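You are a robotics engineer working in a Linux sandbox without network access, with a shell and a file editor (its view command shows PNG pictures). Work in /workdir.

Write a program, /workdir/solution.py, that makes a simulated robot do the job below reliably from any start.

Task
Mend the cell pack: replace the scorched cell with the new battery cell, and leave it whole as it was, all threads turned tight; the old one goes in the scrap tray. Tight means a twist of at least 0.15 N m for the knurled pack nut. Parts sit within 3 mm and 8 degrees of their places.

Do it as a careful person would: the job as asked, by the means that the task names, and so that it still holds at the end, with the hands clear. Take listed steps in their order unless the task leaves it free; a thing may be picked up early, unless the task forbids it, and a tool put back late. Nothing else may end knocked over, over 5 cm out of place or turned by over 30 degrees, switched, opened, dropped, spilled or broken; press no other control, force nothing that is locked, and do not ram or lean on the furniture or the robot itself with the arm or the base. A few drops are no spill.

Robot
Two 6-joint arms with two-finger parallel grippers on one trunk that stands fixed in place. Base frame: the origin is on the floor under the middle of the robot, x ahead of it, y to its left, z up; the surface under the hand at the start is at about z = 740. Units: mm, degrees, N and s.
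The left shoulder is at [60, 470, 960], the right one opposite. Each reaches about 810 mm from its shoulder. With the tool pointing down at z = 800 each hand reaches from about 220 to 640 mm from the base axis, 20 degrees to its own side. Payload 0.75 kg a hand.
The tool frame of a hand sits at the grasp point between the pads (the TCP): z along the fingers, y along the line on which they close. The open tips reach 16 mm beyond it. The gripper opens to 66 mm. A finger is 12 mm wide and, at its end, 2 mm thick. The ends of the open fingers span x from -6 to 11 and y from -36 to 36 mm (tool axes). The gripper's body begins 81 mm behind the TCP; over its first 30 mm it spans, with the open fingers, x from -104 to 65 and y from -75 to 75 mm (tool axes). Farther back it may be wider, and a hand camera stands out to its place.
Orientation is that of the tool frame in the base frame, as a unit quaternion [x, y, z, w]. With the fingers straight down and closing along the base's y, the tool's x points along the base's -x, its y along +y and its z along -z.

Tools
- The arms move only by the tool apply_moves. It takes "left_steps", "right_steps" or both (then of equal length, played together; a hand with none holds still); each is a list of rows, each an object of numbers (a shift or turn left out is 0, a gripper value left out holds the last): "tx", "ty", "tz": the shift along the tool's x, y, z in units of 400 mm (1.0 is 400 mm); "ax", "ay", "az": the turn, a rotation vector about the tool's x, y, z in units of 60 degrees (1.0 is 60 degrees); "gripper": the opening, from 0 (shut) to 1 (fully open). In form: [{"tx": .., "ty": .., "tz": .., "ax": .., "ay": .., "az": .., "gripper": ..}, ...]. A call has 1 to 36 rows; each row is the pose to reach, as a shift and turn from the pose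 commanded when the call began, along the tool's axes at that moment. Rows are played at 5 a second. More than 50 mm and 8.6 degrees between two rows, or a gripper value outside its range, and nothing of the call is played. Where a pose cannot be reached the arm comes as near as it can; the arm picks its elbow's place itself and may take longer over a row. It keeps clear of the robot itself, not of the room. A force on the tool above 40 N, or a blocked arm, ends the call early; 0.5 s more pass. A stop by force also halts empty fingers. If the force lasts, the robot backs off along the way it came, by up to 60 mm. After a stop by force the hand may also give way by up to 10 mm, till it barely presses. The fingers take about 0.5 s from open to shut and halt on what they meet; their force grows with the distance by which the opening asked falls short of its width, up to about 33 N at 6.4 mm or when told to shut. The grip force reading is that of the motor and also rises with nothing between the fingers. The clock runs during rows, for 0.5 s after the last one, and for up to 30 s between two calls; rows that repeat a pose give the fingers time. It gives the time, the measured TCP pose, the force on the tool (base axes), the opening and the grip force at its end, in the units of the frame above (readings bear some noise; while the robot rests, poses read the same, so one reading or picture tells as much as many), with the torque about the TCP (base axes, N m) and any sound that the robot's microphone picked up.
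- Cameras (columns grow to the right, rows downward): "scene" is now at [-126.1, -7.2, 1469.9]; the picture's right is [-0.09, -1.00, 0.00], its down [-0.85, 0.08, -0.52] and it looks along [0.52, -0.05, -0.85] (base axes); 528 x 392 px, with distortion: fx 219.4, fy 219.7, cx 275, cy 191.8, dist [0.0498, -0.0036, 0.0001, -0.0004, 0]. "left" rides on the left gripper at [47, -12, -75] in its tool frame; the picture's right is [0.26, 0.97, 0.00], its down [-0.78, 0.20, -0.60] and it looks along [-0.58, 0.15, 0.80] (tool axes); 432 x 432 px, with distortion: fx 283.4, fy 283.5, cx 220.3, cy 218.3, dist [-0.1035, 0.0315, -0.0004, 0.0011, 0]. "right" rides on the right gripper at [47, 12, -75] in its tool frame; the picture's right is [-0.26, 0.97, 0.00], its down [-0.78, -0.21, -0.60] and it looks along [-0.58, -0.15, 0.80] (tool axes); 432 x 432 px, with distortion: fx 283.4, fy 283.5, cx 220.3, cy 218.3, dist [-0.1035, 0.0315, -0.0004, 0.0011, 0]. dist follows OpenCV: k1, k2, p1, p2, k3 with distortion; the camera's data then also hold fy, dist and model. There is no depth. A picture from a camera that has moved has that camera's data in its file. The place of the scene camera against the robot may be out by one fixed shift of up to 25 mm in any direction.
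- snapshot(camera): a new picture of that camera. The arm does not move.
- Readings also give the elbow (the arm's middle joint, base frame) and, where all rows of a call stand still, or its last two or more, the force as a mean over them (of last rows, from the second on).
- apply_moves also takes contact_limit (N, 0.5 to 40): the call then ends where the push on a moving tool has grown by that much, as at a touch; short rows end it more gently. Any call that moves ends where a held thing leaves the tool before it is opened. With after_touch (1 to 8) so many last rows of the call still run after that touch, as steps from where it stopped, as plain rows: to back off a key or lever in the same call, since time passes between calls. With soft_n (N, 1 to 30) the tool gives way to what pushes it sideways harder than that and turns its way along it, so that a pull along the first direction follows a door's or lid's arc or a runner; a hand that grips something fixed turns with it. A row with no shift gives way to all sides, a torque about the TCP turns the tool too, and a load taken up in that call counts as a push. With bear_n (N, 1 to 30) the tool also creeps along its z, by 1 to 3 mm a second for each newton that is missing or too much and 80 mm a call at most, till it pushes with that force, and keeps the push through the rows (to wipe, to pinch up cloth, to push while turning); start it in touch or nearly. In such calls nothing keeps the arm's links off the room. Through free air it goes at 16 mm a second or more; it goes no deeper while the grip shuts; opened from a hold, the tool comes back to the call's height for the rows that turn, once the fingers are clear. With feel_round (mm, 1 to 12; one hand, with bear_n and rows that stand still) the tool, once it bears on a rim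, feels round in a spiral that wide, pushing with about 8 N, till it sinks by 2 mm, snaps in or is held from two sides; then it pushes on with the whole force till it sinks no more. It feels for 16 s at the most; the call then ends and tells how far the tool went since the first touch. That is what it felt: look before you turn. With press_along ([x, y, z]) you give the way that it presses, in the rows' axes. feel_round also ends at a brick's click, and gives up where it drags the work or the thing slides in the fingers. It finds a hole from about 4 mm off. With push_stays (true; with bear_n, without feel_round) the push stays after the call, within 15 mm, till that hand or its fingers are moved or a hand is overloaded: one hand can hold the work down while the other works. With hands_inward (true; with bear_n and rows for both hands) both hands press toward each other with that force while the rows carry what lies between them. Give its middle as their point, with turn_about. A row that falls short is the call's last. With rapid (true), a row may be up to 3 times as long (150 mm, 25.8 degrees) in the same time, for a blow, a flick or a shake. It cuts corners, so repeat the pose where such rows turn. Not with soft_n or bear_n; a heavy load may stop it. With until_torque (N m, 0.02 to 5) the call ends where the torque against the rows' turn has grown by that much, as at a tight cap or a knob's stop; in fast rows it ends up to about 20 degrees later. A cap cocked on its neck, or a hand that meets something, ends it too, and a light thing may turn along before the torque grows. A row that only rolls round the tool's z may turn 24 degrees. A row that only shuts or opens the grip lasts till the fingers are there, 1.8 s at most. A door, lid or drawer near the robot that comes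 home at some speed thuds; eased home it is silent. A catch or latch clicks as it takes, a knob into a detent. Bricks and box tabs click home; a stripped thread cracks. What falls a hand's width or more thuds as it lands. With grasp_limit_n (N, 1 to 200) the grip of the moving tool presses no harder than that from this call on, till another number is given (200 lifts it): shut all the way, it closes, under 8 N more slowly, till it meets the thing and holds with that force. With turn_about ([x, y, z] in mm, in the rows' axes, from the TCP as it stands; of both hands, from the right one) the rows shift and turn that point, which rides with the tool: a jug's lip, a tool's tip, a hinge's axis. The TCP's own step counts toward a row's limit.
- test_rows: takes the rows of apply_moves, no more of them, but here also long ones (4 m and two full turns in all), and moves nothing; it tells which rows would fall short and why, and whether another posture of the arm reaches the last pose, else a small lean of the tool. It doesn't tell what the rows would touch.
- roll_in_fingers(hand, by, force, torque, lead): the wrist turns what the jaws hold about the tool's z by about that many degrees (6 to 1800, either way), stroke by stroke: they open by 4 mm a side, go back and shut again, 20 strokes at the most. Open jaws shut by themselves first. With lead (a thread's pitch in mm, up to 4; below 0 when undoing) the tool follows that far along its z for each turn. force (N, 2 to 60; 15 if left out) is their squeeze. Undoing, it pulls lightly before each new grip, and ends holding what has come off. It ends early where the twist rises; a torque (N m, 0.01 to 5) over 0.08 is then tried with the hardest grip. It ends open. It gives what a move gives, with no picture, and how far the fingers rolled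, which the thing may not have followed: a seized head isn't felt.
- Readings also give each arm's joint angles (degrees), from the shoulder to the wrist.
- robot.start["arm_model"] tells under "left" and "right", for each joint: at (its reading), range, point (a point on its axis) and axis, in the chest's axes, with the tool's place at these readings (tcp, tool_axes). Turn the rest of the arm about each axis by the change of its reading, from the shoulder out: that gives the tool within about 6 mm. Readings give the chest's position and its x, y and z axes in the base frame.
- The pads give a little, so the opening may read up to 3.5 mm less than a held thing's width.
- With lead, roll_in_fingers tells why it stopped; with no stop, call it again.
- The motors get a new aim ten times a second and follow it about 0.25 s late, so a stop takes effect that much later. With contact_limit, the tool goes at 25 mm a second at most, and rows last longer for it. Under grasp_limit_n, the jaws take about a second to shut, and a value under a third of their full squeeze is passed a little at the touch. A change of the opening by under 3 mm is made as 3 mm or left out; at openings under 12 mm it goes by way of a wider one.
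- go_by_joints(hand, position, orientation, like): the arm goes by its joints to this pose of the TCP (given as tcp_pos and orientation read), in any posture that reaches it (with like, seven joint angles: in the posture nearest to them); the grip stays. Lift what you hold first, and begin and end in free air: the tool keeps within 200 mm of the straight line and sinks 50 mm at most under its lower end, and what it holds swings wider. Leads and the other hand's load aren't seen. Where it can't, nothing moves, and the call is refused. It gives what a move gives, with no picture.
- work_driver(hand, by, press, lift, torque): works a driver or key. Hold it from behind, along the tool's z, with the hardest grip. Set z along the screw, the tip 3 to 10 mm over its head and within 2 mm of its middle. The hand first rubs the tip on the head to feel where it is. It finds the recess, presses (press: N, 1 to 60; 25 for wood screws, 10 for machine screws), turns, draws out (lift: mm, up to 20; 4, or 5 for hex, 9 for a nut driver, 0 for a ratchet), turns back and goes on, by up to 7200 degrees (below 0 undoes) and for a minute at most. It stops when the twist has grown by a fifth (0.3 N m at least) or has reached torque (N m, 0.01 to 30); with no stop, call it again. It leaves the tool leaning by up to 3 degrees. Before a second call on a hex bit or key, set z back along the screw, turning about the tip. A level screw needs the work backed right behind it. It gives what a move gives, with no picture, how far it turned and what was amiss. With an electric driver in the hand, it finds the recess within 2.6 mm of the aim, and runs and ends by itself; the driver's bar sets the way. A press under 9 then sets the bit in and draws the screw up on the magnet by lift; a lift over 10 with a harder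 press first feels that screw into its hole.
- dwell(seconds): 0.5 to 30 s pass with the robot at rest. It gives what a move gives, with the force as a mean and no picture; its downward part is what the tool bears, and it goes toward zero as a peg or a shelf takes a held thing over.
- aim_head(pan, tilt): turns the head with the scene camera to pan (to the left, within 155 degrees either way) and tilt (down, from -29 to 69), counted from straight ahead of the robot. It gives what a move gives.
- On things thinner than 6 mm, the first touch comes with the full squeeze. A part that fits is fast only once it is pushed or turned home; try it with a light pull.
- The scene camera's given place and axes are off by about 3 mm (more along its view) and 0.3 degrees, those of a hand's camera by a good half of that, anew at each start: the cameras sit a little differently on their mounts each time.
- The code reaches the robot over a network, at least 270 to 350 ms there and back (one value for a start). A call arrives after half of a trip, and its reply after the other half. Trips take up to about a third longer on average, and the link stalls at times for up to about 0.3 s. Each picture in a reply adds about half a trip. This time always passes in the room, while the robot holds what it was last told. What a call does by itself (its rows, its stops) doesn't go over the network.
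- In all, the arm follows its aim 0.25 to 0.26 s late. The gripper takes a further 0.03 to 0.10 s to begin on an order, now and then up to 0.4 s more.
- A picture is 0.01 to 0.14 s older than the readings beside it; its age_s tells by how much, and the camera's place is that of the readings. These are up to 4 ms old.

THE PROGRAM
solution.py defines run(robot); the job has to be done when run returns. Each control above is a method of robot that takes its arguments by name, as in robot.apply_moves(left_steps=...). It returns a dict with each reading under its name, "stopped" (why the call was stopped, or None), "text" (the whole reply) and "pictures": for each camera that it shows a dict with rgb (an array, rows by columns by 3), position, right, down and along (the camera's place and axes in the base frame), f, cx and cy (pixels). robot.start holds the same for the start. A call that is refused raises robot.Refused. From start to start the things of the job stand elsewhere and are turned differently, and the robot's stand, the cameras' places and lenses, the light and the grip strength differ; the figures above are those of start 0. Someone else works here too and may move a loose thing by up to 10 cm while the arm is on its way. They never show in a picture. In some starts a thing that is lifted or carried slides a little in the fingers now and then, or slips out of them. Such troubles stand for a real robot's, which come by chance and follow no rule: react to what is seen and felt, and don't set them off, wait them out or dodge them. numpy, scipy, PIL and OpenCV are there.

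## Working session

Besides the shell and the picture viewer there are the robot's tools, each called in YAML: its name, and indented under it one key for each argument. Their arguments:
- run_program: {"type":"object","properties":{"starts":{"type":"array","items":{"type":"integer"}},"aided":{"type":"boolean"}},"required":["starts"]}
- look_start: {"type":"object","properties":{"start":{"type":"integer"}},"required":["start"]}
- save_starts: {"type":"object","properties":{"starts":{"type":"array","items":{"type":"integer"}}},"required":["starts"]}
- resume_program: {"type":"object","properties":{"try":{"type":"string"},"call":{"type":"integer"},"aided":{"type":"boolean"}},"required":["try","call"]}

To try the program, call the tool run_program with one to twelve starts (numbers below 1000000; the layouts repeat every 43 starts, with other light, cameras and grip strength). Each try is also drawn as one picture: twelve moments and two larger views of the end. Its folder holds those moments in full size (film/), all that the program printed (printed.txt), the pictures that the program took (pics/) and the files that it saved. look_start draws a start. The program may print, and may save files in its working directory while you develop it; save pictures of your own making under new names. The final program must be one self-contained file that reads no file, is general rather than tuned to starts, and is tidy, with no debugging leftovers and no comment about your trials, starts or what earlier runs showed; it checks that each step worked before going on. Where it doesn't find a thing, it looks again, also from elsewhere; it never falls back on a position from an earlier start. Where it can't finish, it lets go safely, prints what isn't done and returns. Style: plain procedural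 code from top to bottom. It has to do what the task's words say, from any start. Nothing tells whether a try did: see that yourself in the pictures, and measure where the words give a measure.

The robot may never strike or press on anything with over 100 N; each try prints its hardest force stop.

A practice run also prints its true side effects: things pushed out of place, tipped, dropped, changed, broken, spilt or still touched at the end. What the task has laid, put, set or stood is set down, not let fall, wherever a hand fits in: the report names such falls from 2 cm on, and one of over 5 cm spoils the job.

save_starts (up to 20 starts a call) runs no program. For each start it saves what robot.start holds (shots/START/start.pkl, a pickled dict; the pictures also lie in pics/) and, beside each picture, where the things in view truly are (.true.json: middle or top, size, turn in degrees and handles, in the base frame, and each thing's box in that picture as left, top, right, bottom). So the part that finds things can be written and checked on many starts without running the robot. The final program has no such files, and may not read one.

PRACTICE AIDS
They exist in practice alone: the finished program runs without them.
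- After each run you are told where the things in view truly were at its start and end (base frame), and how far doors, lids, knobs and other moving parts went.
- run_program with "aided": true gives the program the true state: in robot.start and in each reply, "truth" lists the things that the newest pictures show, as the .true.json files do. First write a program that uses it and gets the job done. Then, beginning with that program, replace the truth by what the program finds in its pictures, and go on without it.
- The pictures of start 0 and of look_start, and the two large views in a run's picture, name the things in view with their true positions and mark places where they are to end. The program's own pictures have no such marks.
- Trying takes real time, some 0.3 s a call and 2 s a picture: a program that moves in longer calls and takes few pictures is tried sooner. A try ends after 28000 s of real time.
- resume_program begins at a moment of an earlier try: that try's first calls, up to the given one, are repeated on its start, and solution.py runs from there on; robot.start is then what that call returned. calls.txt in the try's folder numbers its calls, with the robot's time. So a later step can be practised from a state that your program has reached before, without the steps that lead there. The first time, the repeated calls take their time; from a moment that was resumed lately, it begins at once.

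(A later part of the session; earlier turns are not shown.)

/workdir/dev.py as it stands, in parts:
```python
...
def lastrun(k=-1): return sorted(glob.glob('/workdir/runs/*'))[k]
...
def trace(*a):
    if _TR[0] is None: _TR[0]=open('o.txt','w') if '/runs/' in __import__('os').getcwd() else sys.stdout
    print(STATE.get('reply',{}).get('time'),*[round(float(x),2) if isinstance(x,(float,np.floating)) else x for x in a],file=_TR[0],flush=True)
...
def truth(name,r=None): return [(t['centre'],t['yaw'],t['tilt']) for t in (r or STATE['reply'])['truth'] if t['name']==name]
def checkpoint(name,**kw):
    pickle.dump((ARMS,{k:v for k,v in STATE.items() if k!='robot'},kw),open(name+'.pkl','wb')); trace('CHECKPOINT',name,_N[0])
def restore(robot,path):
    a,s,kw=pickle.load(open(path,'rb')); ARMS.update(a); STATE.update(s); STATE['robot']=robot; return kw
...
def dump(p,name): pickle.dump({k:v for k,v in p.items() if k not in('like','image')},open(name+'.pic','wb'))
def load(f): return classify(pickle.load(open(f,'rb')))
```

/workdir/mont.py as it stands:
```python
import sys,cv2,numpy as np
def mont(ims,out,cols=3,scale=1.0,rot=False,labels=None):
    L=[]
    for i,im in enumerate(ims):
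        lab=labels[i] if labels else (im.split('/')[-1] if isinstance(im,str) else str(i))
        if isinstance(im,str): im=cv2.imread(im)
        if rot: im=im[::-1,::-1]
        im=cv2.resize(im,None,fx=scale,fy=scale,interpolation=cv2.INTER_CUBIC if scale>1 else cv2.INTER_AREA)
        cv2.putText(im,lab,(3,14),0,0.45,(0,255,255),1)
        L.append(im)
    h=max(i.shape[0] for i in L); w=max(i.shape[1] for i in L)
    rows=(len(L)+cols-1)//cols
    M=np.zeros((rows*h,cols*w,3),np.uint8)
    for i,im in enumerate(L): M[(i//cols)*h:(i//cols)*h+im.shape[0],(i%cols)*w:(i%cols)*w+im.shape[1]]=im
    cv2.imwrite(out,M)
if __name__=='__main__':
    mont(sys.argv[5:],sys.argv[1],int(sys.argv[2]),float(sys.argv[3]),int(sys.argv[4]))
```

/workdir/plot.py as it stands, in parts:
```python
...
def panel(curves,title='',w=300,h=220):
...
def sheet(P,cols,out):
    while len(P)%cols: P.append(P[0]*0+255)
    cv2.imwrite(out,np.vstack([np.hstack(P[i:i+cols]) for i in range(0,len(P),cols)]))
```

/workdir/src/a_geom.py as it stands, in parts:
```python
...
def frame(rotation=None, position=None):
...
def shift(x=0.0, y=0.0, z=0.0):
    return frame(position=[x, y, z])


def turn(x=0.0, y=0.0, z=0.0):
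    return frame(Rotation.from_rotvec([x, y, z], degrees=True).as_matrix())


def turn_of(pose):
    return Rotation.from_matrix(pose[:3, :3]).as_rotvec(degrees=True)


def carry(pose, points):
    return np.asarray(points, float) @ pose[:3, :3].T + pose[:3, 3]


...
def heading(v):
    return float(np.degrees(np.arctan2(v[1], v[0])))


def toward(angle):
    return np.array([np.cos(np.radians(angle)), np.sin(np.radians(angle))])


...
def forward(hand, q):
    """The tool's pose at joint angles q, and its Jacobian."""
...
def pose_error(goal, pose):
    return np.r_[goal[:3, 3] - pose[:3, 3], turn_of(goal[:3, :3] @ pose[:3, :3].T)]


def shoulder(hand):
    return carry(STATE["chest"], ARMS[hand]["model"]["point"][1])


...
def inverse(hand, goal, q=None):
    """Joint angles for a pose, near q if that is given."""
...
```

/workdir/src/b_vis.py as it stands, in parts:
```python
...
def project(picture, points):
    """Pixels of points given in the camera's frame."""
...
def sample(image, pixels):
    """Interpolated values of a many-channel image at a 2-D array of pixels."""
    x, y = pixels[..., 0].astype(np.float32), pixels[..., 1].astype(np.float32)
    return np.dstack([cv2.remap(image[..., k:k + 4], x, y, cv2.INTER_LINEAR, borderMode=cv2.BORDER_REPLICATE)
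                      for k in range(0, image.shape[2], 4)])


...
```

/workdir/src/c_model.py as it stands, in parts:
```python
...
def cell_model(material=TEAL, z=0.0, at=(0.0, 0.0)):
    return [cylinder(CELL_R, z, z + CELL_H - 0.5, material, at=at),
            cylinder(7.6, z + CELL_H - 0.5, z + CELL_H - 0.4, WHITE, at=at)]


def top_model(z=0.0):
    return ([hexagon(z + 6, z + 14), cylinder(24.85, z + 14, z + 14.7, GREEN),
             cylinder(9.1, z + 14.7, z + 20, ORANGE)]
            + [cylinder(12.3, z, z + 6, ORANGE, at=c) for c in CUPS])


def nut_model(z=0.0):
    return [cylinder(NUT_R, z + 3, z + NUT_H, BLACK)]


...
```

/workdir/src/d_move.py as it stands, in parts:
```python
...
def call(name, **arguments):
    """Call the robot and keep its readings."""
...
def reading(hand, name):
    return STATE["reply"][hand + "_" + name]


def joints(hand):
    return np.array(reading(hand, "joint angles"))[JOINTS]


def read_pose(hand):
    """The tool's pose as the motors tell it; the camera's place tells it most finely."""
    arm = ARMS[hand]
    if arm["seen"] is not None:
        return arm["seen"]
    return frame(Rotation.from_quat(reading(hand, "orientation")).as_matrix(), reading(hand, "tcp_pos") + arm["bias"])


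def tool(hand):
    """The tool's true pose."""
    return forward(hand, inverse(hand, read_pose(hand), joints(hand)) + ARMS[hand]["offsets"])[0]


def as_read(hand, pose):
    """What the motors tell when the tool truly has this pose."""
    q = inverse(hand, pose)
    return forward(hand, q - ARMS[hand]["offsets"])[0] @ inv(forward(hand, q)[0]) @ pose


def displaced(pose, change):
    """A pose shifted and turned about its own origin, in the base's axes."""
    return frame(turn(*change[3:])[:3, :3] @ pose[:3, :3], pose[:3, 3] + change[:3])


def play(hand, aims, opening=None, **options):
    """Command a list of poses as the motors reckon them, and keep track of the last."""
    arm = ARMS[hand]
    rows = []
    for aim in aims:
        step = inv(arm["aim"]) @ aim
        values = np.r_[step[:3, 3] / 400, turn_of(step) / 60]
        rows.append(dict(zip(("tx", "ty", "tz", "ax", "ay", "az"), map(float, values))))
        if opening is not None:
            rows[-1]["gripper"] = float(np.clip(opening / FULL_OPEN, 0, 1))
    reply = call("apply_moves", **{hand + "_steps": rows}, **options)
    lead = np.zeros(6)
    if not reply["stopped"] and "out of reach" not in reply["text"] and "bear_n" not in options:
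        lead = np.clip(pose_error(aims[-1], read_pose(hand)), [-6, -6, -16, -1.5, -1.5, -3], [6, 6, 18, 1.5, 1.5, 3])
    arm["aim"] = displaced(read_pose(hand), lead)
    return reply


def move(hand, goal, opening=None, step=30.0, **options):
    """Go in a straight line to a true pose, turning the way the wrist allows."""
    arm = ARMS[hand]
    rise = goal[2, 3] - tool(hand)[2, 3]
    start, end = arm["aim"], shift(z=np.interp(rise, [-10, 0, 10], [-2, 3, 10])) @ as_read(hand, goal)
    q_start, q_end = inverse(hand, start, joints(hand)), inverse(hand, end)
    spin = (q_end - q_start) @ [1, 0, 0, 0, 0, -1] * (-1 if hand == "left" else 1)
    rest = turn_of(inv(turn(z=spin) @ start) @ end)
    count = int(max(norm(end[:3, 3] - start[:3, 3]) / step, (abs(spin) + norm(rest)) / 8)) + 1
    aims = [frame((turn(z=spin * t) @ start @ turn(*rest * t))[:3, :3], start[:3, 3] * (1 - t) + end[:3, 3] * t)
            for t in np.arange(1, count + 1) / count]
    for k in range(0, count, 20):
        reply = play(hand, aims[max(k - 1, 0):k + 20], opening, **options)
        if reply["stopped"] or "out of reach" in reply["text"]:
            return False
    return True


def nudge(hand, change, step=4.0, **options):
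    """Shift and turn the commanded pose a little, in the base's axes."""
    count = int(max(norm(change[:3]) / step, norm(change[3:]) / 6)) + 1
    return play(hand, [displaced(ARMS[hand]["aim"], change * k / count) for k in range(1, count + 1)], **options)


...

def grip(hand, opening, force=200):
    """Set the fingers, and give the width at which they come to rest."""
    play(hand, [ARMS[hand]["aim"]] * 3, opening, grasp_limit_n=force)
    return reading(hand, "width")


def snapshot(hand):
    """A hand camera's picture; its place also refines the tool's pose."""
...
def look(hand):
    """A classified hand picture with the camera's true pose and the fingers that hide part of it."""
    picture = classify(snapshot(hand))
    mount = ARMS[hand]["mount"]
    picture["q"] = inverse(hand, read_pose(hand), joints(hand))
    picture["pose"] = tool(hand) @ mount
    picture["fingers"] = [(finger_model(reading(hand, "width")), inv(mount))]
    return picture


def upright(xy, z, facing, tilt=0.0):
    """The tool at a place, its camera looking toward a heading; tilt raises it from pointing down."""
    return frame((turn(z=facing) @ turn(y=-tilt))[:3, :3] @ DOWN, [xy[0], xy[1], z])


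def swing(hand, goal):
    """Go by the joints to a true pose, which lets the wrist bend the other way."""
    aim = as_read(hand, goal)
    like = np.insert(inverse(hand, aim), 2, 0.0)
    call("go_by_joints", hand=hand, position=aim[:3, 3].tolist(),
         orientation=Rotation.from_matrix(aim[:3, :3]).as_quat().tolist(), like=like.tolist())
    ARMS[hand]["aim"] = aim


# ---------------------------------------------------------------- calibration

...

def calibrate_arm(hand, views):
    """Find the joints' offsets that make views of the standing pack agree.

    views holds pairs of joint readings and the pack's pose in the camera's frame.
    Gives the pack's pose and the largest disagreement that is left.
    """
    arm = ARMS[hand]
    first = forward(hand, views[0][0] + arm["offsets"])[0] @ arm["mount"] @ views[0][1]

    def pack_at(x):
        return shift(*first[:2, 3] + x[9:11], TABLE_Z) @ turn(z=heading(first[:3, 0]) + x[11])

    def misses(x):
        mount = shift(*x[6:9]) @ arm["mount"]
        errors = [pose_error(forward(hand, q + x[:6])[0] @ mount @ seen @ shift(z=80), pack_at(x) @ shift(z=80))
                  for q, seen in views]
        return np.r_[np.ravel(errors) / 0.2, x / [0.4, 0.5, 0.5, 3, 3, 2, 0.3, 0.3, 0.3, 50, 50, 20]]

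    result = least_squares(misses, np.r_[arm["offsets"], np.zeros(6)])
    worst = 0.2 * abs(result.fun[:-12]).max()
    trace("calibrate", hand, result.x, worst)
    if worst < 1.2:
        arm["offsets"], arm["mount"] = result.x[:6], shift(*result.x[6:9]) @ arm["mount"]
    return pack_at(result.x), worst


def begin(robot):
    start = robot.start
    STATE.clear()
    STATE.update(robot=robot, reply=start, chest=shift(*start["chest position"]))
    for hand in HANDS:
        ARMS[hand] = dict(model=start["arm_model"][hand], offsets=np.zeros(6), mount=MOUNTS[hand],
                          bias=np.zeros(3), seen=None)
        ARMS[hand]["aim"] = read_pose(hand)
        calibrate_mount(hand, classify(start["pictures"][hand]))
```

View /workdir/pics/p.png

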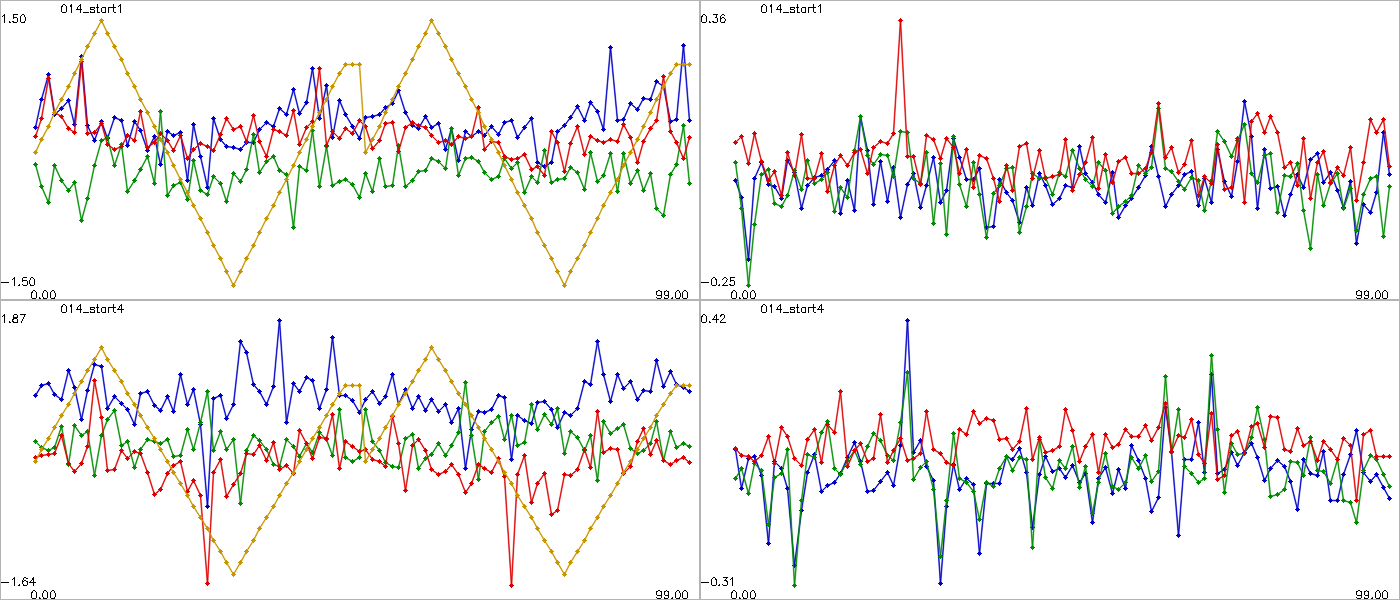

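```bash
cd /workdir && python3 - <<'E'
s=open('src/d_move.py').read()
a=s.index('def move('); b=s.index('def grip(')
s=s[:a]+'''def angles(hand):
    """The joint readings, as finely as they are known."""
    return inverse(hand, read_pose(hand), joints(hand))


def fell_short(reply):
    return bool(reply["stopped"]) or "out of reach" in reply["text"]


def glide(hand, q, opening=None, step=30.0, **options):
    """Command a straight line to the pose of joint angles q, turning the way the wrist allows."""
    start, end = ARMS[hand]["aim"], forward(hand, q)[0]
    change = q - inverse(hand, start, joints(hand))
    spin = (change[5] - change[0]) * (1 if hand == "left" else -1) * (end[2, 2] < -0.8)
    rest = turn_of(inv(turn(z=spin) @ start) @ end)
    count = int(max(norm(end[:3, 3] - start[:3, 3]) / step, (abs(spin) + norm(rest)) / 8)) + 1
    aims = [frame((turn(z=spin * t) @ start @ turn(*rest * t))[:3, :3], start[:3, 3] * (1 - t) + end[:3, 3] * t)
            for t in np.arange(1, count + 1) / count]
    return not any(fell_short(play(hand, aims[max(k - 1, 0):k + 20], opening, **options))
                   for k in range(0, count, 20))


def move(hand, goal, opening=None, step=30.0, **options):
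    """Go to a true pose, allowing for the friction in the shoulder."""
    q = inverse(hand, goal) - ARMS[hand]["offsets"]
    q[1] += np.interp(q[1] - joints(hand)[1], [-0.5, 0.5], [-0.9, 0.3])
    return glide(hand, q, opening, step, **options)


def steer(hand, goal, step=8.0, **options):
    """Move the commanded pose on by what the tool lacks to a true pose nearby."""
    q = angles(hand)
    error = inverse(hand, goal, q) - ARMS[hand]["offsets"] - q
    lead = inverse(hand, ARMS[hand]["aim"], q) - q
    if abs(error[1]) > 0.12:
        lead[1] = max(lead[1], 0.2) if error[1] > 0 else min(lead[1], -0.5)
    return glide(hand, q + error + lead, step=step, **options)


def settle(hand, goal, near=1.0, height=1.5, tries=14):
    """Correct the soft joints' lag in free air until the tool rests at the goal."""
    for _ in range(tries):
        error = pose_error(goal, tool(hand))
        trace("settle", error, reading(hand, "wrist_force"))
        if norm(error[:2]) < near and abs(error[2]) < height and abs(error[3:]).max() < 0.5 + near:
            return True
        spare = error[2] if abs(error[2]) < 0.7 * height else 0.0
        if norm(reading(hand, "wrist_force") * np.array([0.6, 0.6, 1])) > 16 or not steer(hand, shift(z=-spare) @ goal):
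            break
    return False


'''+s[b:]
a=s.index('def as_read('); b=s.index('def displaced(')
s=s[:a]+s[b:]
a=s.index('def swing('); b=s.index('# ---------------------------------------------------------------- calibration')
s=s[:a]+'''def swing(hand, goal):
    """Go by the joints to a true pose, which lets the wrist bend the other way."""
    q = inverse(hand, goal) - ARMS[hand]["offsets"]
    aim = forward(hand, q)[0]
    call("go_by_joints", hand=hand, position=aim[:3, 3].tolist(), like=np.insert(q, 2, 0.0).tolist(),
         orientation=Rotation.from_matrix(aim[:3, :3]).as_quat().tolist())
    ARMS[hand]["aim"] = aim


'''+s[b:]
a=s.index('def calibrate_arm('); b=s.index('def begin(')
s=s[:a]+'''def calibrate_arm(hand, views):
    """Find the joints' offsets that make views of the standing pack agree.

    views holds pairs of joint readings and the pack's pose in the camera's frame.
    Gives the pack's pose, or None where the views disagree.
    """
    arm = ARMS[hand]
    first = forward(hand, views[0][0] + arm["offsets"])[0] @ arm["mount"] @ views[0][1]

    def pack_at(x):
        return shift(*first[:2, 3] + x[9:11], TABLE_Z) @ turn(z=heading(first[:3, 0]) + x[11])

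    def misses(x):
        mount = shift(*x[6:9]) @ arm["mount"]
        errors = [pose_error(forward(hand, q + x[:6])[0] @ mount @ seen @ shift(z=80), pack_at(x) @ shift(z=80))
                  for q, seen in views]
        return np.r_[np.ravel(errors) / 0.2, x / [0.4, 0.5, 0.5, 3, 3, 2, 0.3, 0.3, 0.3, 50, 50, 20]]

    result = least_squares(misses, np.r_[arm["offsets"], np.zeros(6)])
    worst = 0.2 * abs(result.fun[:-12]).max()
    trace("calibrate", hand, result.x, worst)
    if worst > 1.2:
        return None
    arm["offsets"], arm["mount"] = result.x[:6], shift(*result.x[6:9]) @ arm["mount"]
    return pack_at(result.x)


'''+s[b:]
s=s.replace('forward(hand, inverse(hand, read_pose(hand), joints(hand)) + ARMS','forward(hand, angles(hand) + ARMS').replace('picture["q"] = inverse(hand, read_pose(hand), joints(hand))','picture["q"] = angles(hand)')
s=s.replace('if not reply["stopped"] and "out of reach" not in reply["text"] and','if not fell_short(reply) and')
open('src/d_move.py','w').write(s)
E
cat runs/008_start1/solution.py; grep -v settle runs/013_start1/o.txt | cut -c1-250
cat > solution.py <<'E'
import sys; sys.path.insert(0,'/workdir')
exec(open('/workdir/dev.py').read())
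PACK=BASE+top_model(TOP_Z)+nut_model(NUT_Z)+[s for k,c in enumerate(CUPS) for s in cell_model(OTHER,8,c)]
def run(robot):
    k=restore(robot,'/workdir/runs/008_start1/atnut.pkl'); W,G=k['W'],k['G']; h='left'; o='right'
    move(h,shift(z=100)@G); move(h,upright([300,250],1000,-50))
    V=W; views=[]; r=heading(W[:3,3]-shoulder(o)); a=heading(W[:3,0])-90
    for f,t in((r-60,0),(r+60,0),(r,0),(a,35)):
        move(o,upright(V[:2,3],821,f,t)@shift(25,0,-55)); p=look(o)
        M,q,n=fit(p,PACK,inv(p['pose'])@V,p['fingers'],reaches=(30,20,12,8,5,3,3),pivot=80); trace('fit',q,n,joints(o))
        views.append((p['q'],M)); V=calibrate_arm(o,views)
    trace('V-W',pose_error(V,W))
    swing(o,upright(W[:2,3]-110*toward(a),900,a,70))
    move(o,upright(V[:2,3]-70*toward(a),840,a,62)); p=look(o)
    M,q,n=fit(p,PACK,inv(p['pose'])@V,p['fingers'],pivot=80); trace('side',q,n,joints(o),pose_error(p['pose']@M@shift(z=77),V@shift(z=77)))
    a=heading(V[:3,0])-90
    H=upright(V[:2,3]-5*toward(a),818,a,78)@shift(-3,0,-16)
    move(o,shift(*-35*toward(a),5)@H); settle(o,shift(*-35*toward(a),3)@H,1.5,2); settle(o,H,.6,1); grip(o,0); p=look(o); trace(pose_error(H,tool(o)),reading(o,'width'),truth('cell pack base'))
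    move(h,shift(z=100)@G); move(h,shift(z=25)@G)
    p=look(h); M,q,n=fit(p,PACK,inv(p['pose'])@W,p['fingers'],pivot=80); A=p['pose']@M; trace(q,n,pose_error(A,W),pose_error(A@shift(z=95),W@shift(z=95)))
    G=upright(carry(A,[0,0,95]),846,-70); settle(h,shift(z=18)@G,1,3); settle(h,G,.6,1)
    look(h)
    checkpoint('held',W=W,G=G,H=H,A=A,a=a)
E
```

```text
import sys; sys.path.insert(0,'/workdir')
exec(open('/workdir/dev.py').read())
def run(robot):
    begin(robot); h='left'
    c,yaw,_=truth('cell pack base')[0]; W=shift(c[0],c[1],740)@turn(z=yaw-90)
    PACK=BASE+top_model(TOP_Z)+nut_model(NUT_Z)+[s for k,c in enumerate(CUPS) for s in cell_model(OTHER,8,c)]
    move('right',upright([300,-330],1050,0))
    move(h,upright(W[:2,3],950,-10)); views=[]
    for f,back,z in((10,35,870),(-110,35,870),(-50,10,865)):
        move(h,upright(W[:2,3]-back*toward(f),z,f)); t=time.time(); p=look(h); t1=time.time()
        M,q,n=fit(p,PACK,inv(p['pose'])@W,p['fingers'],reaches=(30,20,12,8,5,3,3),pivot=80); trace('fit',q,n,t1-t,time.time()-t1)
        views.append((p['q'],M)); W,_=calibrate_arm(h,views)
    G=upright(W[:2,3],862,-50); move(h,G); settle(h,G,.3)
    def see():
        p=look(h); M,q,n=fit(p,PACK,inv(p['pose'])@W,p['fingers'],pivot=80); A=p['pose']@M
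        trace('see',q,n,pose_error(A@shift(z=90),W@shift(z=90)),'tool',pose_error(tool(h),G),reading(h,'width'),reading(h,'gripper_force'),reading(h,'wrist_force'),reading(h,'moment'))
    see(); grip(h,36)
    G=upright(W[:2,3],843,-50); settle(h,G,.3,.7); see()
    checkpoint('atnut',W=W,G=G)
    grip(h,0,15); see()
    for k in range(3):
        nudge(h,np.array([0,0,0,0,0,5.])); see()
    grip(h,36); see()
56.2 fit 0.69 259 [ 37.7  24.8 121.  -81.6 -40.3  43.7]
56.2 calibrate right [-0.    0.53  0.22  0.66 -1.13 -0.28  0.03 -0.    0.02 -5.58  2.02  0.22] 0.07
59.1 fit 0.72 201 [ 37.1  32.  121.  -67.3 -49.3  27.1]
59.1 calibrate right [-0.    0.57 -0.79 -2.73 -1.59  1.95  0.18 -0.01  0.09 -4.22  1.18  1.66] 0.67
62.1 fit 0.5 107 [ 38.8  42.6 118.7 -52.1 -65.6  14.4]
62.1 calibrate right [ 0.    1.49 -1.89 -1.45 -1.37  1.46 -0.53 -0.11 -0.25  8.76  4.93 -0.23] 1.73
86.3 [-1.68  0.89 -1.49  0.01 -0.07 -0.03] 54.6 [([339.0, -6.0, 790.0], -93.0, 3)]
88.6 0.83 226 [ 4.85  1.95  4.51 -0.59  3.34 -0.83]
95.2   # 41 apply_moves stopped in row 3 (left hand): the force on the tool passed its limit at 47 N (the readings are from after the stop); the commanded pose is now the measured one ['stops so far: 1, the hardest at 47 N', 'stopped in row 3 (left h
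95.2 CHECKPOINT held 41
95.2   # 42 test_rows None ['every row is in reach']
95.2 every row is in reach
95.2   # 43 test_rows None ['every row is in reach']
95.2 every row is in reach
```

resume_program:
  try: "008_start1"
  call: 49
  aided: true

```text
start 1: the program ran to its end; ended at 112 s after 42 calls; force stops 0; side effects: bp lid is still touched; picture: runs/015_start1/film.png
truly, at the start (base frame, mm): cell pack base middle [332.0, -8.0, 787.0], turned -92.0 degrees; battery cell middle [339.0, -22.0, 780.0], turned -92.0 degrees; battery cell middle [338.0, 161.0, 772.0], turned -91.0 degrees; cell pack top middle [332.0, -8.0, 817.0], turned -92.0 degrees; knurled pack nut middle [332.0, -8.0, 834.0], turned -92.0 degrees; scorched cell middle [316.0, -8.0, 780.0], turned -92.0 degrees; scrap top [382.0, -201.0, 744.0], turned -50.0 degrees; scrap tray middle [382.0, -201.0, 757.0], turned -50.0 degrees; leaflet middle [626.0, -51.0, 873.0], turned -97.0 degrees
truly, at the end (base frame, mm): cell pack base middle [331.0, -10.0, 787.0], turned -92.0 degrees; battery cell middle [338.0, -24.0, 780.0], turned -93.0 degrees; battery cell middle [338.0, 161.0, 772.0], turned -91.0 degrees; cell pack top middle [331.0, -10.0, 817.0], turned -93.0 degrees; knurled pack nut middle [331.0, -10.0, 834.0], turned -92.0 degrees; scorched cell middle [315.0, -9.0, 781.0], turned -92.0 degrees; scrap top [382.0, -201.0, 744.0], turned -50.0 degrees; scrap tray middle [382.0, -201.0, 757.0], turned -50.0 degrees; leaflet middle [626.0, -51.0, 873.0], turned -97.0 degrees
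```

```bash
cd /workdir && R=$(ls -d runs/*|tail -1); cat $R/o.txt | cut -c1-200; tail -2 $R/calls.txt; ls $R/pics | grep png
```

```text
57.1 fit 0.91 271 [60.9 41.4 62.7  0.1 76.2 61.9]
57.1 calibrate right [ 0.01 -0.02 -0.02 -1.84 -0.68  0.01  0.    0.    0.   11.14 -1.3   0.44] 0.01
62.0 fit 0.92 271 [ 56.3  39.7  65.9   1.7  75.4 -62.1]
62.0 calibrate right [ 0.   -0.    0.01 -1.96 -0.6   2.23 -0.06 -0.15  0.01 -0.06 -1.32 -2.33] 0.19
65.3 fit 0.84 255 [58.4 36.7 70.9  1.6 73.6 -2.7]
65.3 calibrate right [-0.    0.07 -0.16 -1.91 -0.47  1.91  0.   -0.1  -0.01 -0.13  0.28  0.15] 0.33
70.1 fit 0.82 336 [ 46.6  22.9 107.3  50.   31.2 -82.6]
70.1 calibrate right [-0.    0.08 -0.17 -1.84 -0.52  1.7   0.02 -0.06 -0.   -0.17  0.49  0.09] 0.52
70.1 V-W [ -5.87 -12.21   0.     0.     0.    -1.91]
75.8 side 0.69 196 [ 37.4  29.7 122.  -68.7 -46.8  30. ] [ 1.28 -0.31 -0.7  -0.85 -0.16  0.01]
78.0 settle [ 4.15  2.38  7.41  1.25 -1.21  0.19] [-1.5, -2.8, 3.1]
79.3 settle [ 2.4   0.12  3.25  0.18 -0.14 -0.23] [-2.3, -2.1, 2.0]
80.4 settle [-1.29 -0.06  1.4  -0.15 -0.02 -0.24] [-1.6, -1.3, -2.8]
80.4 settle [ 0.56 34.89 -1.6  -0.15 -0.02 -0.24] [-1.6, -1.3, -2.8]
82.2 settle [ 1.26  2.46  5.85  0.32 -0.38  0.06] [-2.4, -3.1, 2.8]
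83.3 settle [-0.26  1.34  5.86  0.56 -0.69  0.33] [-2.2, -2.0, -0.8]
84.4 settle [ 0.64  0.87  5.88  0.62 -0.66  0.04] [0.0, -0.5, -5.4]
85.5 settle [ 0.44 -1.32  0.21  0.13  0.21 -0.11] [2.9, 1.4, -6.2]
86.6 settle [ 0.55 -1.53 -0.2  -0.05  0.16 -0.05] [1.0, 1.6, -5.7]
87.7 settle [-0.94 -0.22 -0.98 -0.16  0.27 -0.07] [2.1, 2.5, -5.1]
88.8 settle [-0.24  0.1  -1.17 -0.16 -0.31 -0.12] [2.2, 2.0, -5.9]
89.8 settle [-1.65  0.14 -1.59 -0.22  0.25  0.22] [2.8, 2.6, -4.9]
90.9 settle [-0.04  0.19 -0.99 -0.16  0.37 -0.2 ] [2.1, 1.1, -5.0]
92.6 [ 0.63  0.2  -0.76 -0.17  0.36 -0.13] 54.2 [([330.0, -8.0, 787.0], -92.0, 0)]
97.4 0.89 257 [-2.15 -0.1   0.61 -0.05  0.11  0.36] [-1.96 -0.03  0.61 -0.05  0.11  0.36]
97.4 settle [ -2.66   1.98  -7.71   0.1    0.14 -19.87] [-0.2, -0.6, 2.5]
99.6 settle [-1.26 -1.39  4.02 -0.29  0.07 -0.51] [3.3, -6.9, 0.7]
100.7 settle [ 1.55 -0.84  5.64 -0.35 -0.03  0.14] [4.2, -5.6, -2.8]
101.8 settle [ 2.84 -1.78  5.15 -0.52 -0.62  0.21] [1.5, -2.7, -3.1]
103.2 settle [-0.69  0.8  -1.52 -0.09 -0.22  0.07] [4.1, -5.9, -1.5]
104.2 settle [-1.18  0.81 -1.68  0.11  0.06  0.18] [7.5, -12.2, -1.0]
105.3 settle [-0.58 -0.48 -1.47 -0.04  0.03 -0.23] [7.1, -11.8, -1.5]
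105.3 settle [ -0.58  -0.48 -19.47  -0.04   0.03  -0.23] [7.1, -11.8, -1.5]
107.2 settle [-2.78 -2.01 -4.43  0.34  0.31 -0.83] [-0.9, 4.4, 6.2]
108.2 settle [-4.37 -1.42 -3.76  0.55  0.43 -0.67] [-3.4, 9.6, 7.6]
109.4 settle [-5.58 -0.96 -3.13  0.57  0.27 -0.84] [-1.6, 7.8, 11.2]
110.5 settle [-6.09 -0.58 -3.31  0.5   0.18 -0.85] [0.0, 6.8, 13.6]
111.5 settle [-6.29 -0.19 -3.49  0.59  0.12 -0.86] [4.2, 1.7, 16.0]
111.5 CHECKPOINT held 42
90 111.5 s apply_moves
91 111.9 s snapshot
060_left.png
065_right.png
068_right.png
070_right.png
073_right.png
077_right.png
093_right.png
097_left.png
112_left.png
```

```bash
cd /workdir && R=runs/015_start1; python3 mont.py pics/m.png 3 1.1 1 $R/pics/093_right.png $R/pics/097_left.png $R/pics/112_left.png
```

```text
(no output)
```

View /workdir/pics/m.png

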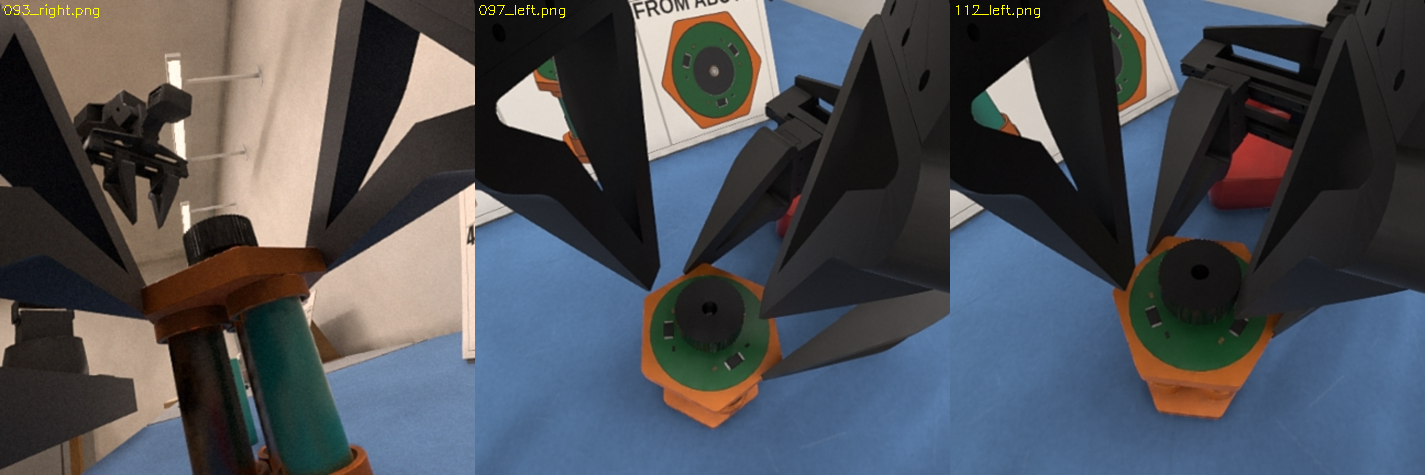

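View /workdir/runs/015_start1/film.png

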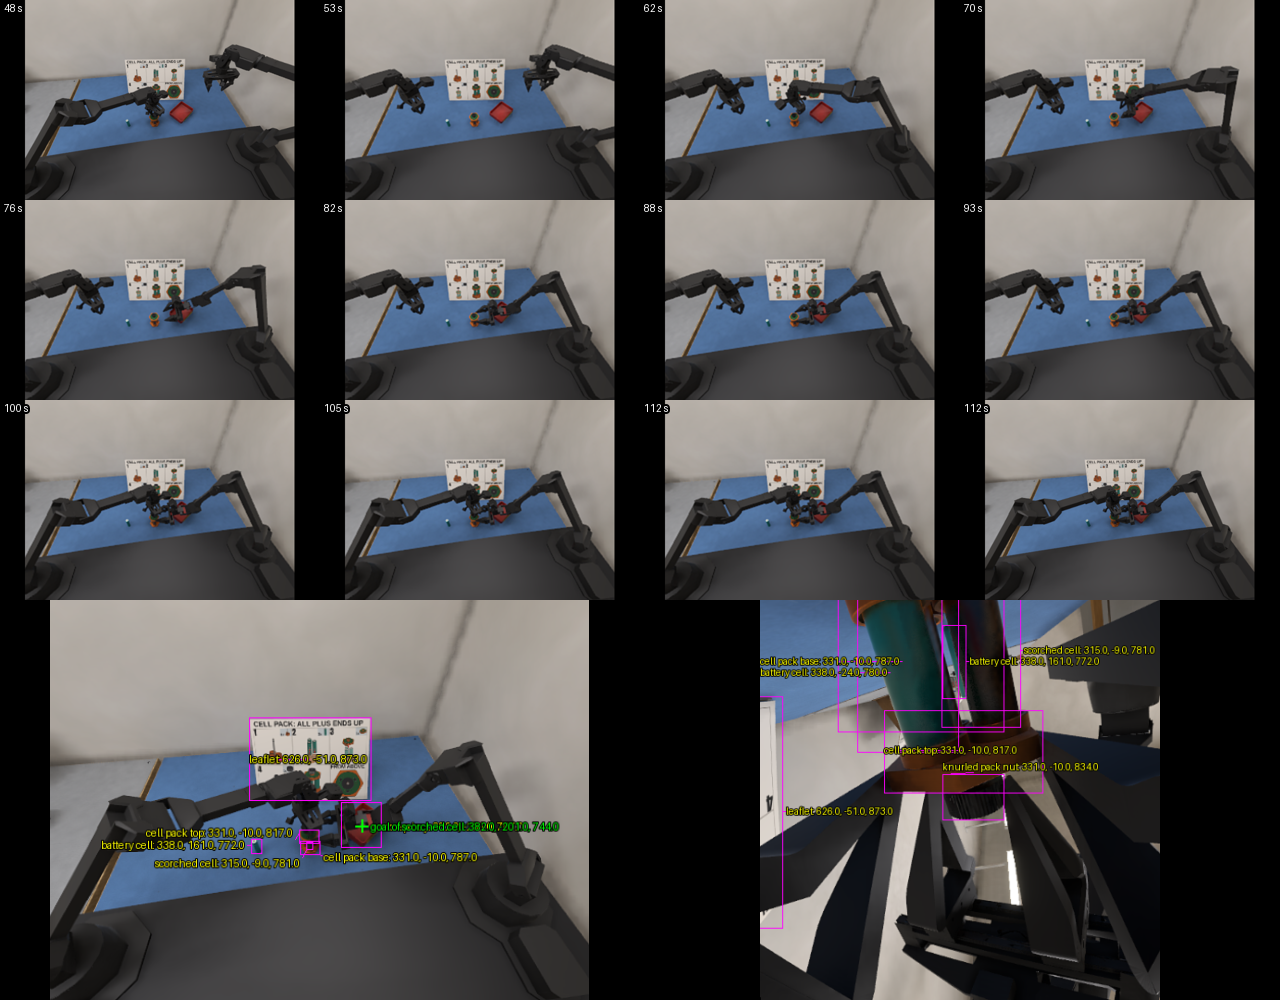

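```bash
cd /workdir && cat > solution.py <<'E'
import sys; sys.path.insert(0,'/workdir')
exec(open('/workdir/dev.py').read())
def run(robot):
    begin(robot); h='left'; o='right'
    A=pickle.load(open('/workdir/runs/015_start1/held.pkl','rb'))[0]
    for x in HANDS: ARMS[x]['offsets']=A[x]['offsets']
    swing(o,upright([330,-200],1020,80,55))
    for f in (0,-90):
        move(h,upright([330,80],910,f)); p=look(o); p['other']=tool(h); dump(p,f'g{f}')
E
```

```text
(no output)
```

run_program:
  starts: [1]
  aided: true

```text
start 1: the program ran to its end; ended at 10 s after 5 calls; force stops 0; side effects: none; picture: runs/016_start1/film.png
truly, at the start (base frame, mm): cell pack base middle [332.0, -8.0, 787.0], turned -92.0 degrees; battery cell middle [339.0, -22.0, 780.0], turned -92.0 degrees; battery cell middle [338.0, 161.0, 772.0], turned -91.0 degrees; cell pack top middle [332.0, -8.0, 817.0], turned -92.0 degrees; knurled pack nut middle [332.0, -8.0, 834.0], turned -92.0 degrees; scorched cell middle [316.0, -8.0, 780.0], turned -92.0 degrees; scrap top [382.0, -201.0, 744.0], turned -50.0 degrees; scrap tray middle [382.0, -201.0, 757.0], turned -50.0 degrees; leaflet middle [626.0, -51.0, 873.0], turned -97.0 degrees
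truly, at the end (base frame, mm): cell pack base middle [332.0, -8.0, 787.0], turned -92.0 degrees; battery cell middle [339.0, -22.0, 780.0], turned -92.0 degrees; battery cell middle [338.0, 161.0, 772.0], turned -91.0 degrees; cell pack top middle [332.0, -8.0, 817.0], turned -92.0 degrees; knurled pack nut middle [332.0, -8.0, 834.0], turned -92.0 degrees; scorched cell middle [316.0, -8.0, 780.0], turned -92.0 degrees; scrap top [382.0, -201.0, 744.0], turned -50.0 degrees; scrap tray middle [382.0, -201.0, 757.0], turned -50.0 degrees; leaflet middle [626.0, -51.0, 873.0], turned -97.0 degrees
```

```bash
cd /workdir && cat > x.py <<'E'
exec(open('dev.py').read())
ims=[]
for f,ax in((0,0),(-90,1)):
    p=load(f'{lastrun()}/g{f}.pic'); M=inv(p['pose'])@shift(-5.9,-12.2)@p['other']
    u,v=np.meshgrid(np.arange(-130,130,1/3),np.arange(-230,30,1/3)); X=np.zeros(u.shape+(3,)); X[...,ax]=u; X[...,2]=v
    im=(255*(sample(p['image'],project(p,carry(M,X)))[...,::-1]/255)**.55).astype(np.uint8).copy()
    for k in range(-120,130,20): cv2.line(im,((k+130)*3,0),((k+130)*3,780),(0,200,200),1); cv2.putText(im,str(k),((k+130)*3,12),0,.4,(0,0,255))
    for k in range(-220,30,20): cv2.line(im,(0,(k+230)*3),(780,(k+230)*3),(0,200,200),1); cv2.putText(im,str(k),(0,(k+230)*3),0,.4,(0,0,255))
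    ims.append(im)
cv2.imwrite('pics/m.png',np.hstack(ims))
E
python3 x.py
```

```text
(no output)
```

View /workdir/pics/m.png

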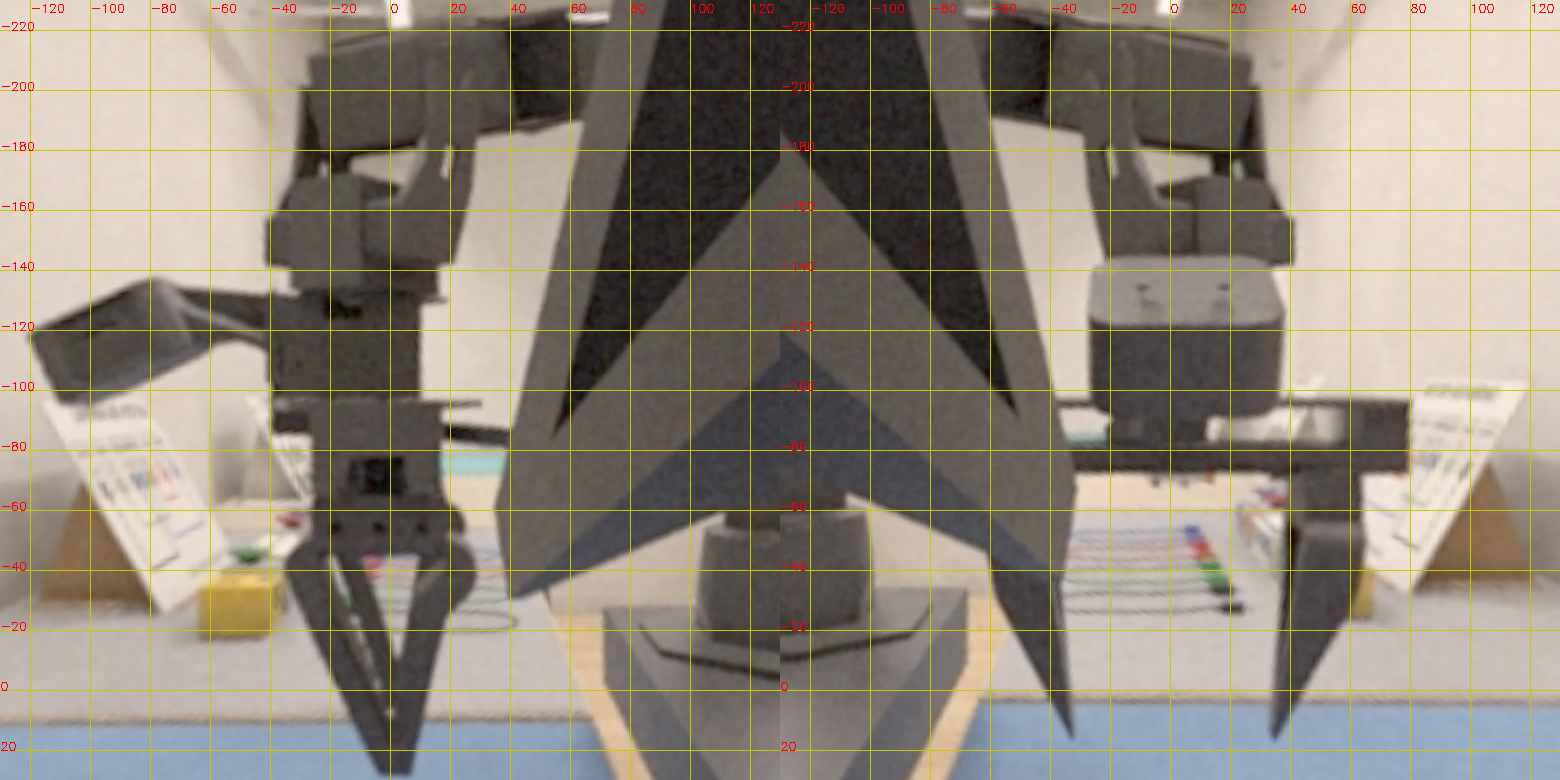

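```bash
cd /workdir && cat > solution.py <<'E'
import sys; sys.path.insert(0,'/workdir')
exec(open('/workdir/dev.py').read())
BODY=BASE+top_model(TOP_Z)+[s for k,c in enumerate(CUPS) for s in cell_model(OTHER,8,c)]
def see(h,A,N):
    p=look(h); C=p['pose']
    M,q,n=fit(p,BODY,inv(C)@A,p['fingers']+[(nut_model(),inv(C)@N)],pivot=80,reaches=(8,5,3,3)); A2=C@M
    K,q2,n2=fit(p,nut_model(),M@inv(A)@N,p['fingers']+[(BODY,M)],spread=(.03,.03,5,.03,.03,.01),reaches=(8,5,3,3))
    trace('see',q,n,'pack',pose_error(A2@shift(z=95),A0@shift(z=95)),'nut',q2,n2,(inv(M)@K)[:3,3])
    return A2,C@K
def run(robot):
    global A0
    k=restore(robot,'/workdir/runs/015_start1/held.pkl'); W,G,A=k['W'],k['G'],k['A']; h='left'; o='right'; A0=A
    move(h,shift(z=30)@G); move(h,upright(G[:2,3],872,90)); N=A@shift(z=87)
    A,N=see(h,A,N)
    G=upright(N[:2,3],N[2,3]+20,90); settle(h,shift(z=18)@G,1.5,3); settle(h,G,.7,1)
    checkpoint('held',W=W,G=G,H=k['H'],A=A,a=k['a'])
    for s in range(3):
        grip(h,0); trace('grip',reading(h,'width'),reading(h,'moment'),reading(h,'wrist_force'))
        for d in ([4]*6+[96] if s==0 else [120]):
            nudge(h,np.array([0,0,0,0,0,d*1.])); trace('turn',pose_error(tool(h),G),reading(h,'moment'),reading(h,'wrist_force'),reading(o,'moment'),reading(o,'wrist_force'))
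        grip(h,36); move(h,G); A,N=see(h,A,N)
        G=upright(N[:2,3],N[2,3]+20,90); settle(h,G,.8,1.2)
E
```

```text
(no output)
```

resume_program:
  try: "015_start1"
  call: 91
  aided: true

```text
start 1: the program crashed; ended at 142 s after 22 calls; force stops 0; side effects: bp lid is still touched; bp nut is still touched; picture: runs/017_start1/film.png
truly, at the start (base frame, mm): cell pack base middle [332.0, -8.0, 787.0], turned -92.0 degrees; battery cell middle [339.0, -22.0, 780.0], turned -92.0 degrees; battery cell middle [338.0, 161.0, 772.0], turned -91.0 degrees; cell pack top middle [332.0, -8.0, 817.0], turned -92.0 degrees; knurled pack nut middle [332.0, -8.0, 834.0], turned -92.0 degrees; scorched cell middle [316.0, -8.0, 780.0], turned -92.0 degrees; scrap top [382.0, -201.0, 744.0], turned -50.0 degrees; scrap tray middle [382.0, -201.0, 757.0], turned -50.0 degrees; leaflet middle [626.0, -51.0, 873.0], turned -97.0 degrees
truly, at the end (base frame, mm): cell pack base middle [329.0, -8.0, 788.0], turned -92.0 degrees; battery cell middle [336.0, -22.0, 781.0], turned -92.0 degrees; battery cell middle [338.0, 161.0, 772.0], turned -91.0 degrees; cell pack top middle [329.0, -8.0, 818.0], turned -92.0 degrees; knurled pack nut middle [329.0, -8.0, 835.0], turned -91.0 degrees; scorched cell middle [314.0, -8.0, 781.0], turned -92.0 degrees; scrap tray middle [382.0, -201.0, 757.0], turned -50.0 degrees; leaflet middle [626.0, -51.0, 873.0], turned -97.0 degrees
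Traceback (most recent call last):
  File "solution.py", line 20, in run
    nudge(h,np.array([0,0,0,0,0,d*1.])); trace('turn',pose_error(tool(h),G),reading(h,'moment'),reading(h,'wrist_force'),reading(o,'moment'),reading(o,'wrist_force'))
    ^^^^^
NameError: name 'nudge' is not defined
```

```bash
cd /workdir && R=$(ls -d runs/*|tail -1); cat $R/o.txt | cut -c1-200; tail -1 $R/calls.txt; ls $R/pics | grep png
```

```text
119.5 see 0.86 184 pack [ 0.32 -1.01 -0.06  0.5  -0.01 -0.1 ] nut 0.53 31 [ 0.01 -0.   86.97]
119.5 settle [ 4.31  1.16  0.01 -0.81 -0.03  1.36] [-1.4, 0.7, 1.8]
121.3 settle [-0.64 -0.65  3.26 -0.33  0.17  0.14] [3.7, -4.9, 1.2]
122.3 settle [ 0.16 -0.19  3.26 -0.18 -0.32 -0.04] [0.3, -1.8, -1.6]
123.4 settle [ 0.04 -0.7   1.19 -0.34 -0.47 -0.39] [2.4, -2.5, -0.3]
123.4 settle [  0.04  -0.7  -16.81  -0.34  -0.47  -0.39] [2.4, -2.5, -0.3]
125.3 settle [ 0.06 -1.58  6.86 -0.48 -0.34 -0.15] [0.8, -0.8, 2.7]
126.4 settle [ 0.06 -1.89  7.46 -0.48 -0.34 -0.14] [1.6, -4.6, -0.4]
127.5 settle [-0.25 -1.38  5.54 -0.57 -0.26  0.  ] [-2.0, 2.9, -2.2]
128.5 settle [-0.16 -1.07  4.14 -0.57 -0.25  0.15] [0.5, 0.3, -4.4]
129.6 settle [ 0.55  0.68 -0.43  0.01  0.14  0.16] [6.9, -10.7, -2.1]
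130.7 settle [ 0.54  0.68 -0.63  0.01  0.14  0.15] [5.2, -8.3, -2.2]
131.9 settle [ 1.84  0.86 -0.98  0.17 -0.18 -0.09] [2.4, -5.2, -2.7]
133.4 settle [ 0.86 -0.04  3.81 -0.23 -0.1   0.09] [-1.0, 2.3, 1.8]
134.7 settle [-0.56 -0.69  1.84 -0.24 -0.26 -0.18] [-2.9, 3.7, 0.2]
135.7 settle [-0.76 -0.78  1.83 -0.32 -0.17 -0.18] [-2.6, 4.4, -1.6]
136.8 settle [-0.55 -0.06  2.6  -0.15 -0.02 -0.16] [3.9, -3.8, -1.3]
137.9 settle [ 0.56 -1.68  4.95 -0.33 -0.34  0.09] [5.4, -9.3, -1.5]
139.0 settle [ 1.66 -1.13  4.91 -0.39 -0.1   0.18] [4.9, -7.4, -2.1]
140.0 CHECKPOINT held 21
141.7 grip 25.0 [-0.17, -0.05, 0.0] [-1.0, 2.5, 0.4]
113 141.7 s apply_moves
113_left.png
118_left.png
```

```bash
cd /workdir && cat > solution.py <<'E'
import sys; sys.path.insert(0,'/workdir')
exec(open('/workdir/dev.py').read())
def raw(h,aim,n=1):
    arm=ARMS[h]; step=inv(arm['aim'])@aim
    v=np.r_[step[:3,3]/400,turn_of(step)/60]
    n=max(n,int(max(norm(v[:3])*400/30,norm(v[3:])*60/8))+1)
    call('apply_moves',**{h+'_steps':[dict(zip(("tx","ty","tz","ax","ay","az"),map(float,v*k/n))) for k in range(1,n+1)]})
    arm['aim']=aim
def run(robot):
    begin(robot); h='left'; snapshot(h); ARMS[h]['aim']=read_pose(h)
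    move('right',upright([300,-330],1050,0))
    L=[]
    def log(): 
        q=angles(h); J=forward(h,q)[1]
        tau=np.degrees(J[:3]).T@np.array(reading(h,'wrist_force'))/1000+J[3:].T@np.array(reading(h,'moment'))
        L.append((STATE['reply']['time'],inverse(h,ARMS[h]['aim'],q),q,tau,ARMS[h]['aim'][:3,3],read_pose(h)[:3,3],reading(h,'wrist_force')))
    G=upright([332,-8],900,-50); raw(h,G); log()
    z=0
    for dz,n,rep in [(0,1,6),(-1,1,20),(0,1,4),(1,1,30),(0,1,4),(-3,1,10),(3,1,12),(-20,3,1),(0,1,3),(20,3,1),(0,1,3),(-20,10,1),(0,1,3),(20,10,1),(0,1,3),(-20,20,1),(0,1,3)]:
        for _ in range(rep): z+=dz; raw(h,shift(z=z)@G,n); log()
    G=shift(z=z)@G; r=heading(G[:3,3]-shoulder(h))
    for way in (r,r+90):
        s=0
        for d,rep in [(.5,12),(-.5,20),(2,4),(-2,2),(0,2)]:
            for _ in range(rep): s+=d; raw(h,shift(*s*toward(way))@G); log()
    pickle.dump(L,open('hys.pkl','wb'))
E
cat > x.py <<'E'
exec(open('dev.py').read()); from plot import *
L=pickle.load(open(lastrun()+'/hys.pkl','rb')); t,qc,q,tau,pc,p,F=[np.array(x) for x in zip(*L)]; n=range(len(t))
P=[]
for j in (0,1,2,4):
    P.append(panel([(n,qc[:,j]-qc[0,j]),(n,q[:,j]-qc[0,j])],f'j{j}',1150,240)); P[-1]=np.hstack([P[-1],panel([(qc[:,j]-q[:,j],tau[:,j])],'tau v lead',350,240)])
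sheet(P,1,'pics/p.png')
E
```

```text
(no output)
```

run_program:
  starts: [1]
  aided: true

```text
start 1: the program ran to its end; ended at 215 s after 189 calls; force stops 0; side effects: none; picture: runs/018_start1/film.png
truly, at the start (base frame, mm): cell pack base middle [332.0, -8.0, 787.0], turned -92.0 degrees; battery cell middle [339.0, -22.0, 780.0], turned -92.0 degrees; battery cell middle [338.0, 161.0, 772.0], turned -91.0 degrees; cell pack top middle [332.0, -8.0, 817.0], turned -92.0 degrees; knurled pack nut middle [332.0, -8.0, 834.0], turned -92.0 degrees; scorched cell middle [316.0, -8.0, 780.0], turned -92.0 degrees; scrap top [382.0, -201.0, 744.0], turned -50.0 degrees; scrap tray middle [382.0, -201.0, 757.0], turned -50.0 degrees; leaflet middle [626.0, -51.0, 873.0], turned -97.0 degrees
truly, at the end (base frame, mm): cell pack base middle [332.0, -8.0, 787.0], turned -92.0 degrees; battery cell middle [338.0, 161.0, 772.0], turned -91.0 degrees; cell pack top middle [332.0, -8.0, 817.0], turned -92.0 degrees; knurled pack nut middle [332.0, -8.0, 834.0], turned -92.0 degrees; scorched cell middle [316.0, -8.0, 780.0], turned -92.0 degrees; scrap top [382.0, -201.0, 744.0], turned -50.0 degrees; scrap tray middle [382.0, -201.0, 757.0], turned -50.0 degrees; leaflet middle [626.0, -51.0, 873.0], turned -97.0 degrees
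```

```bash
cd /workdir && python3 x.py
```

```text
(no output)
```

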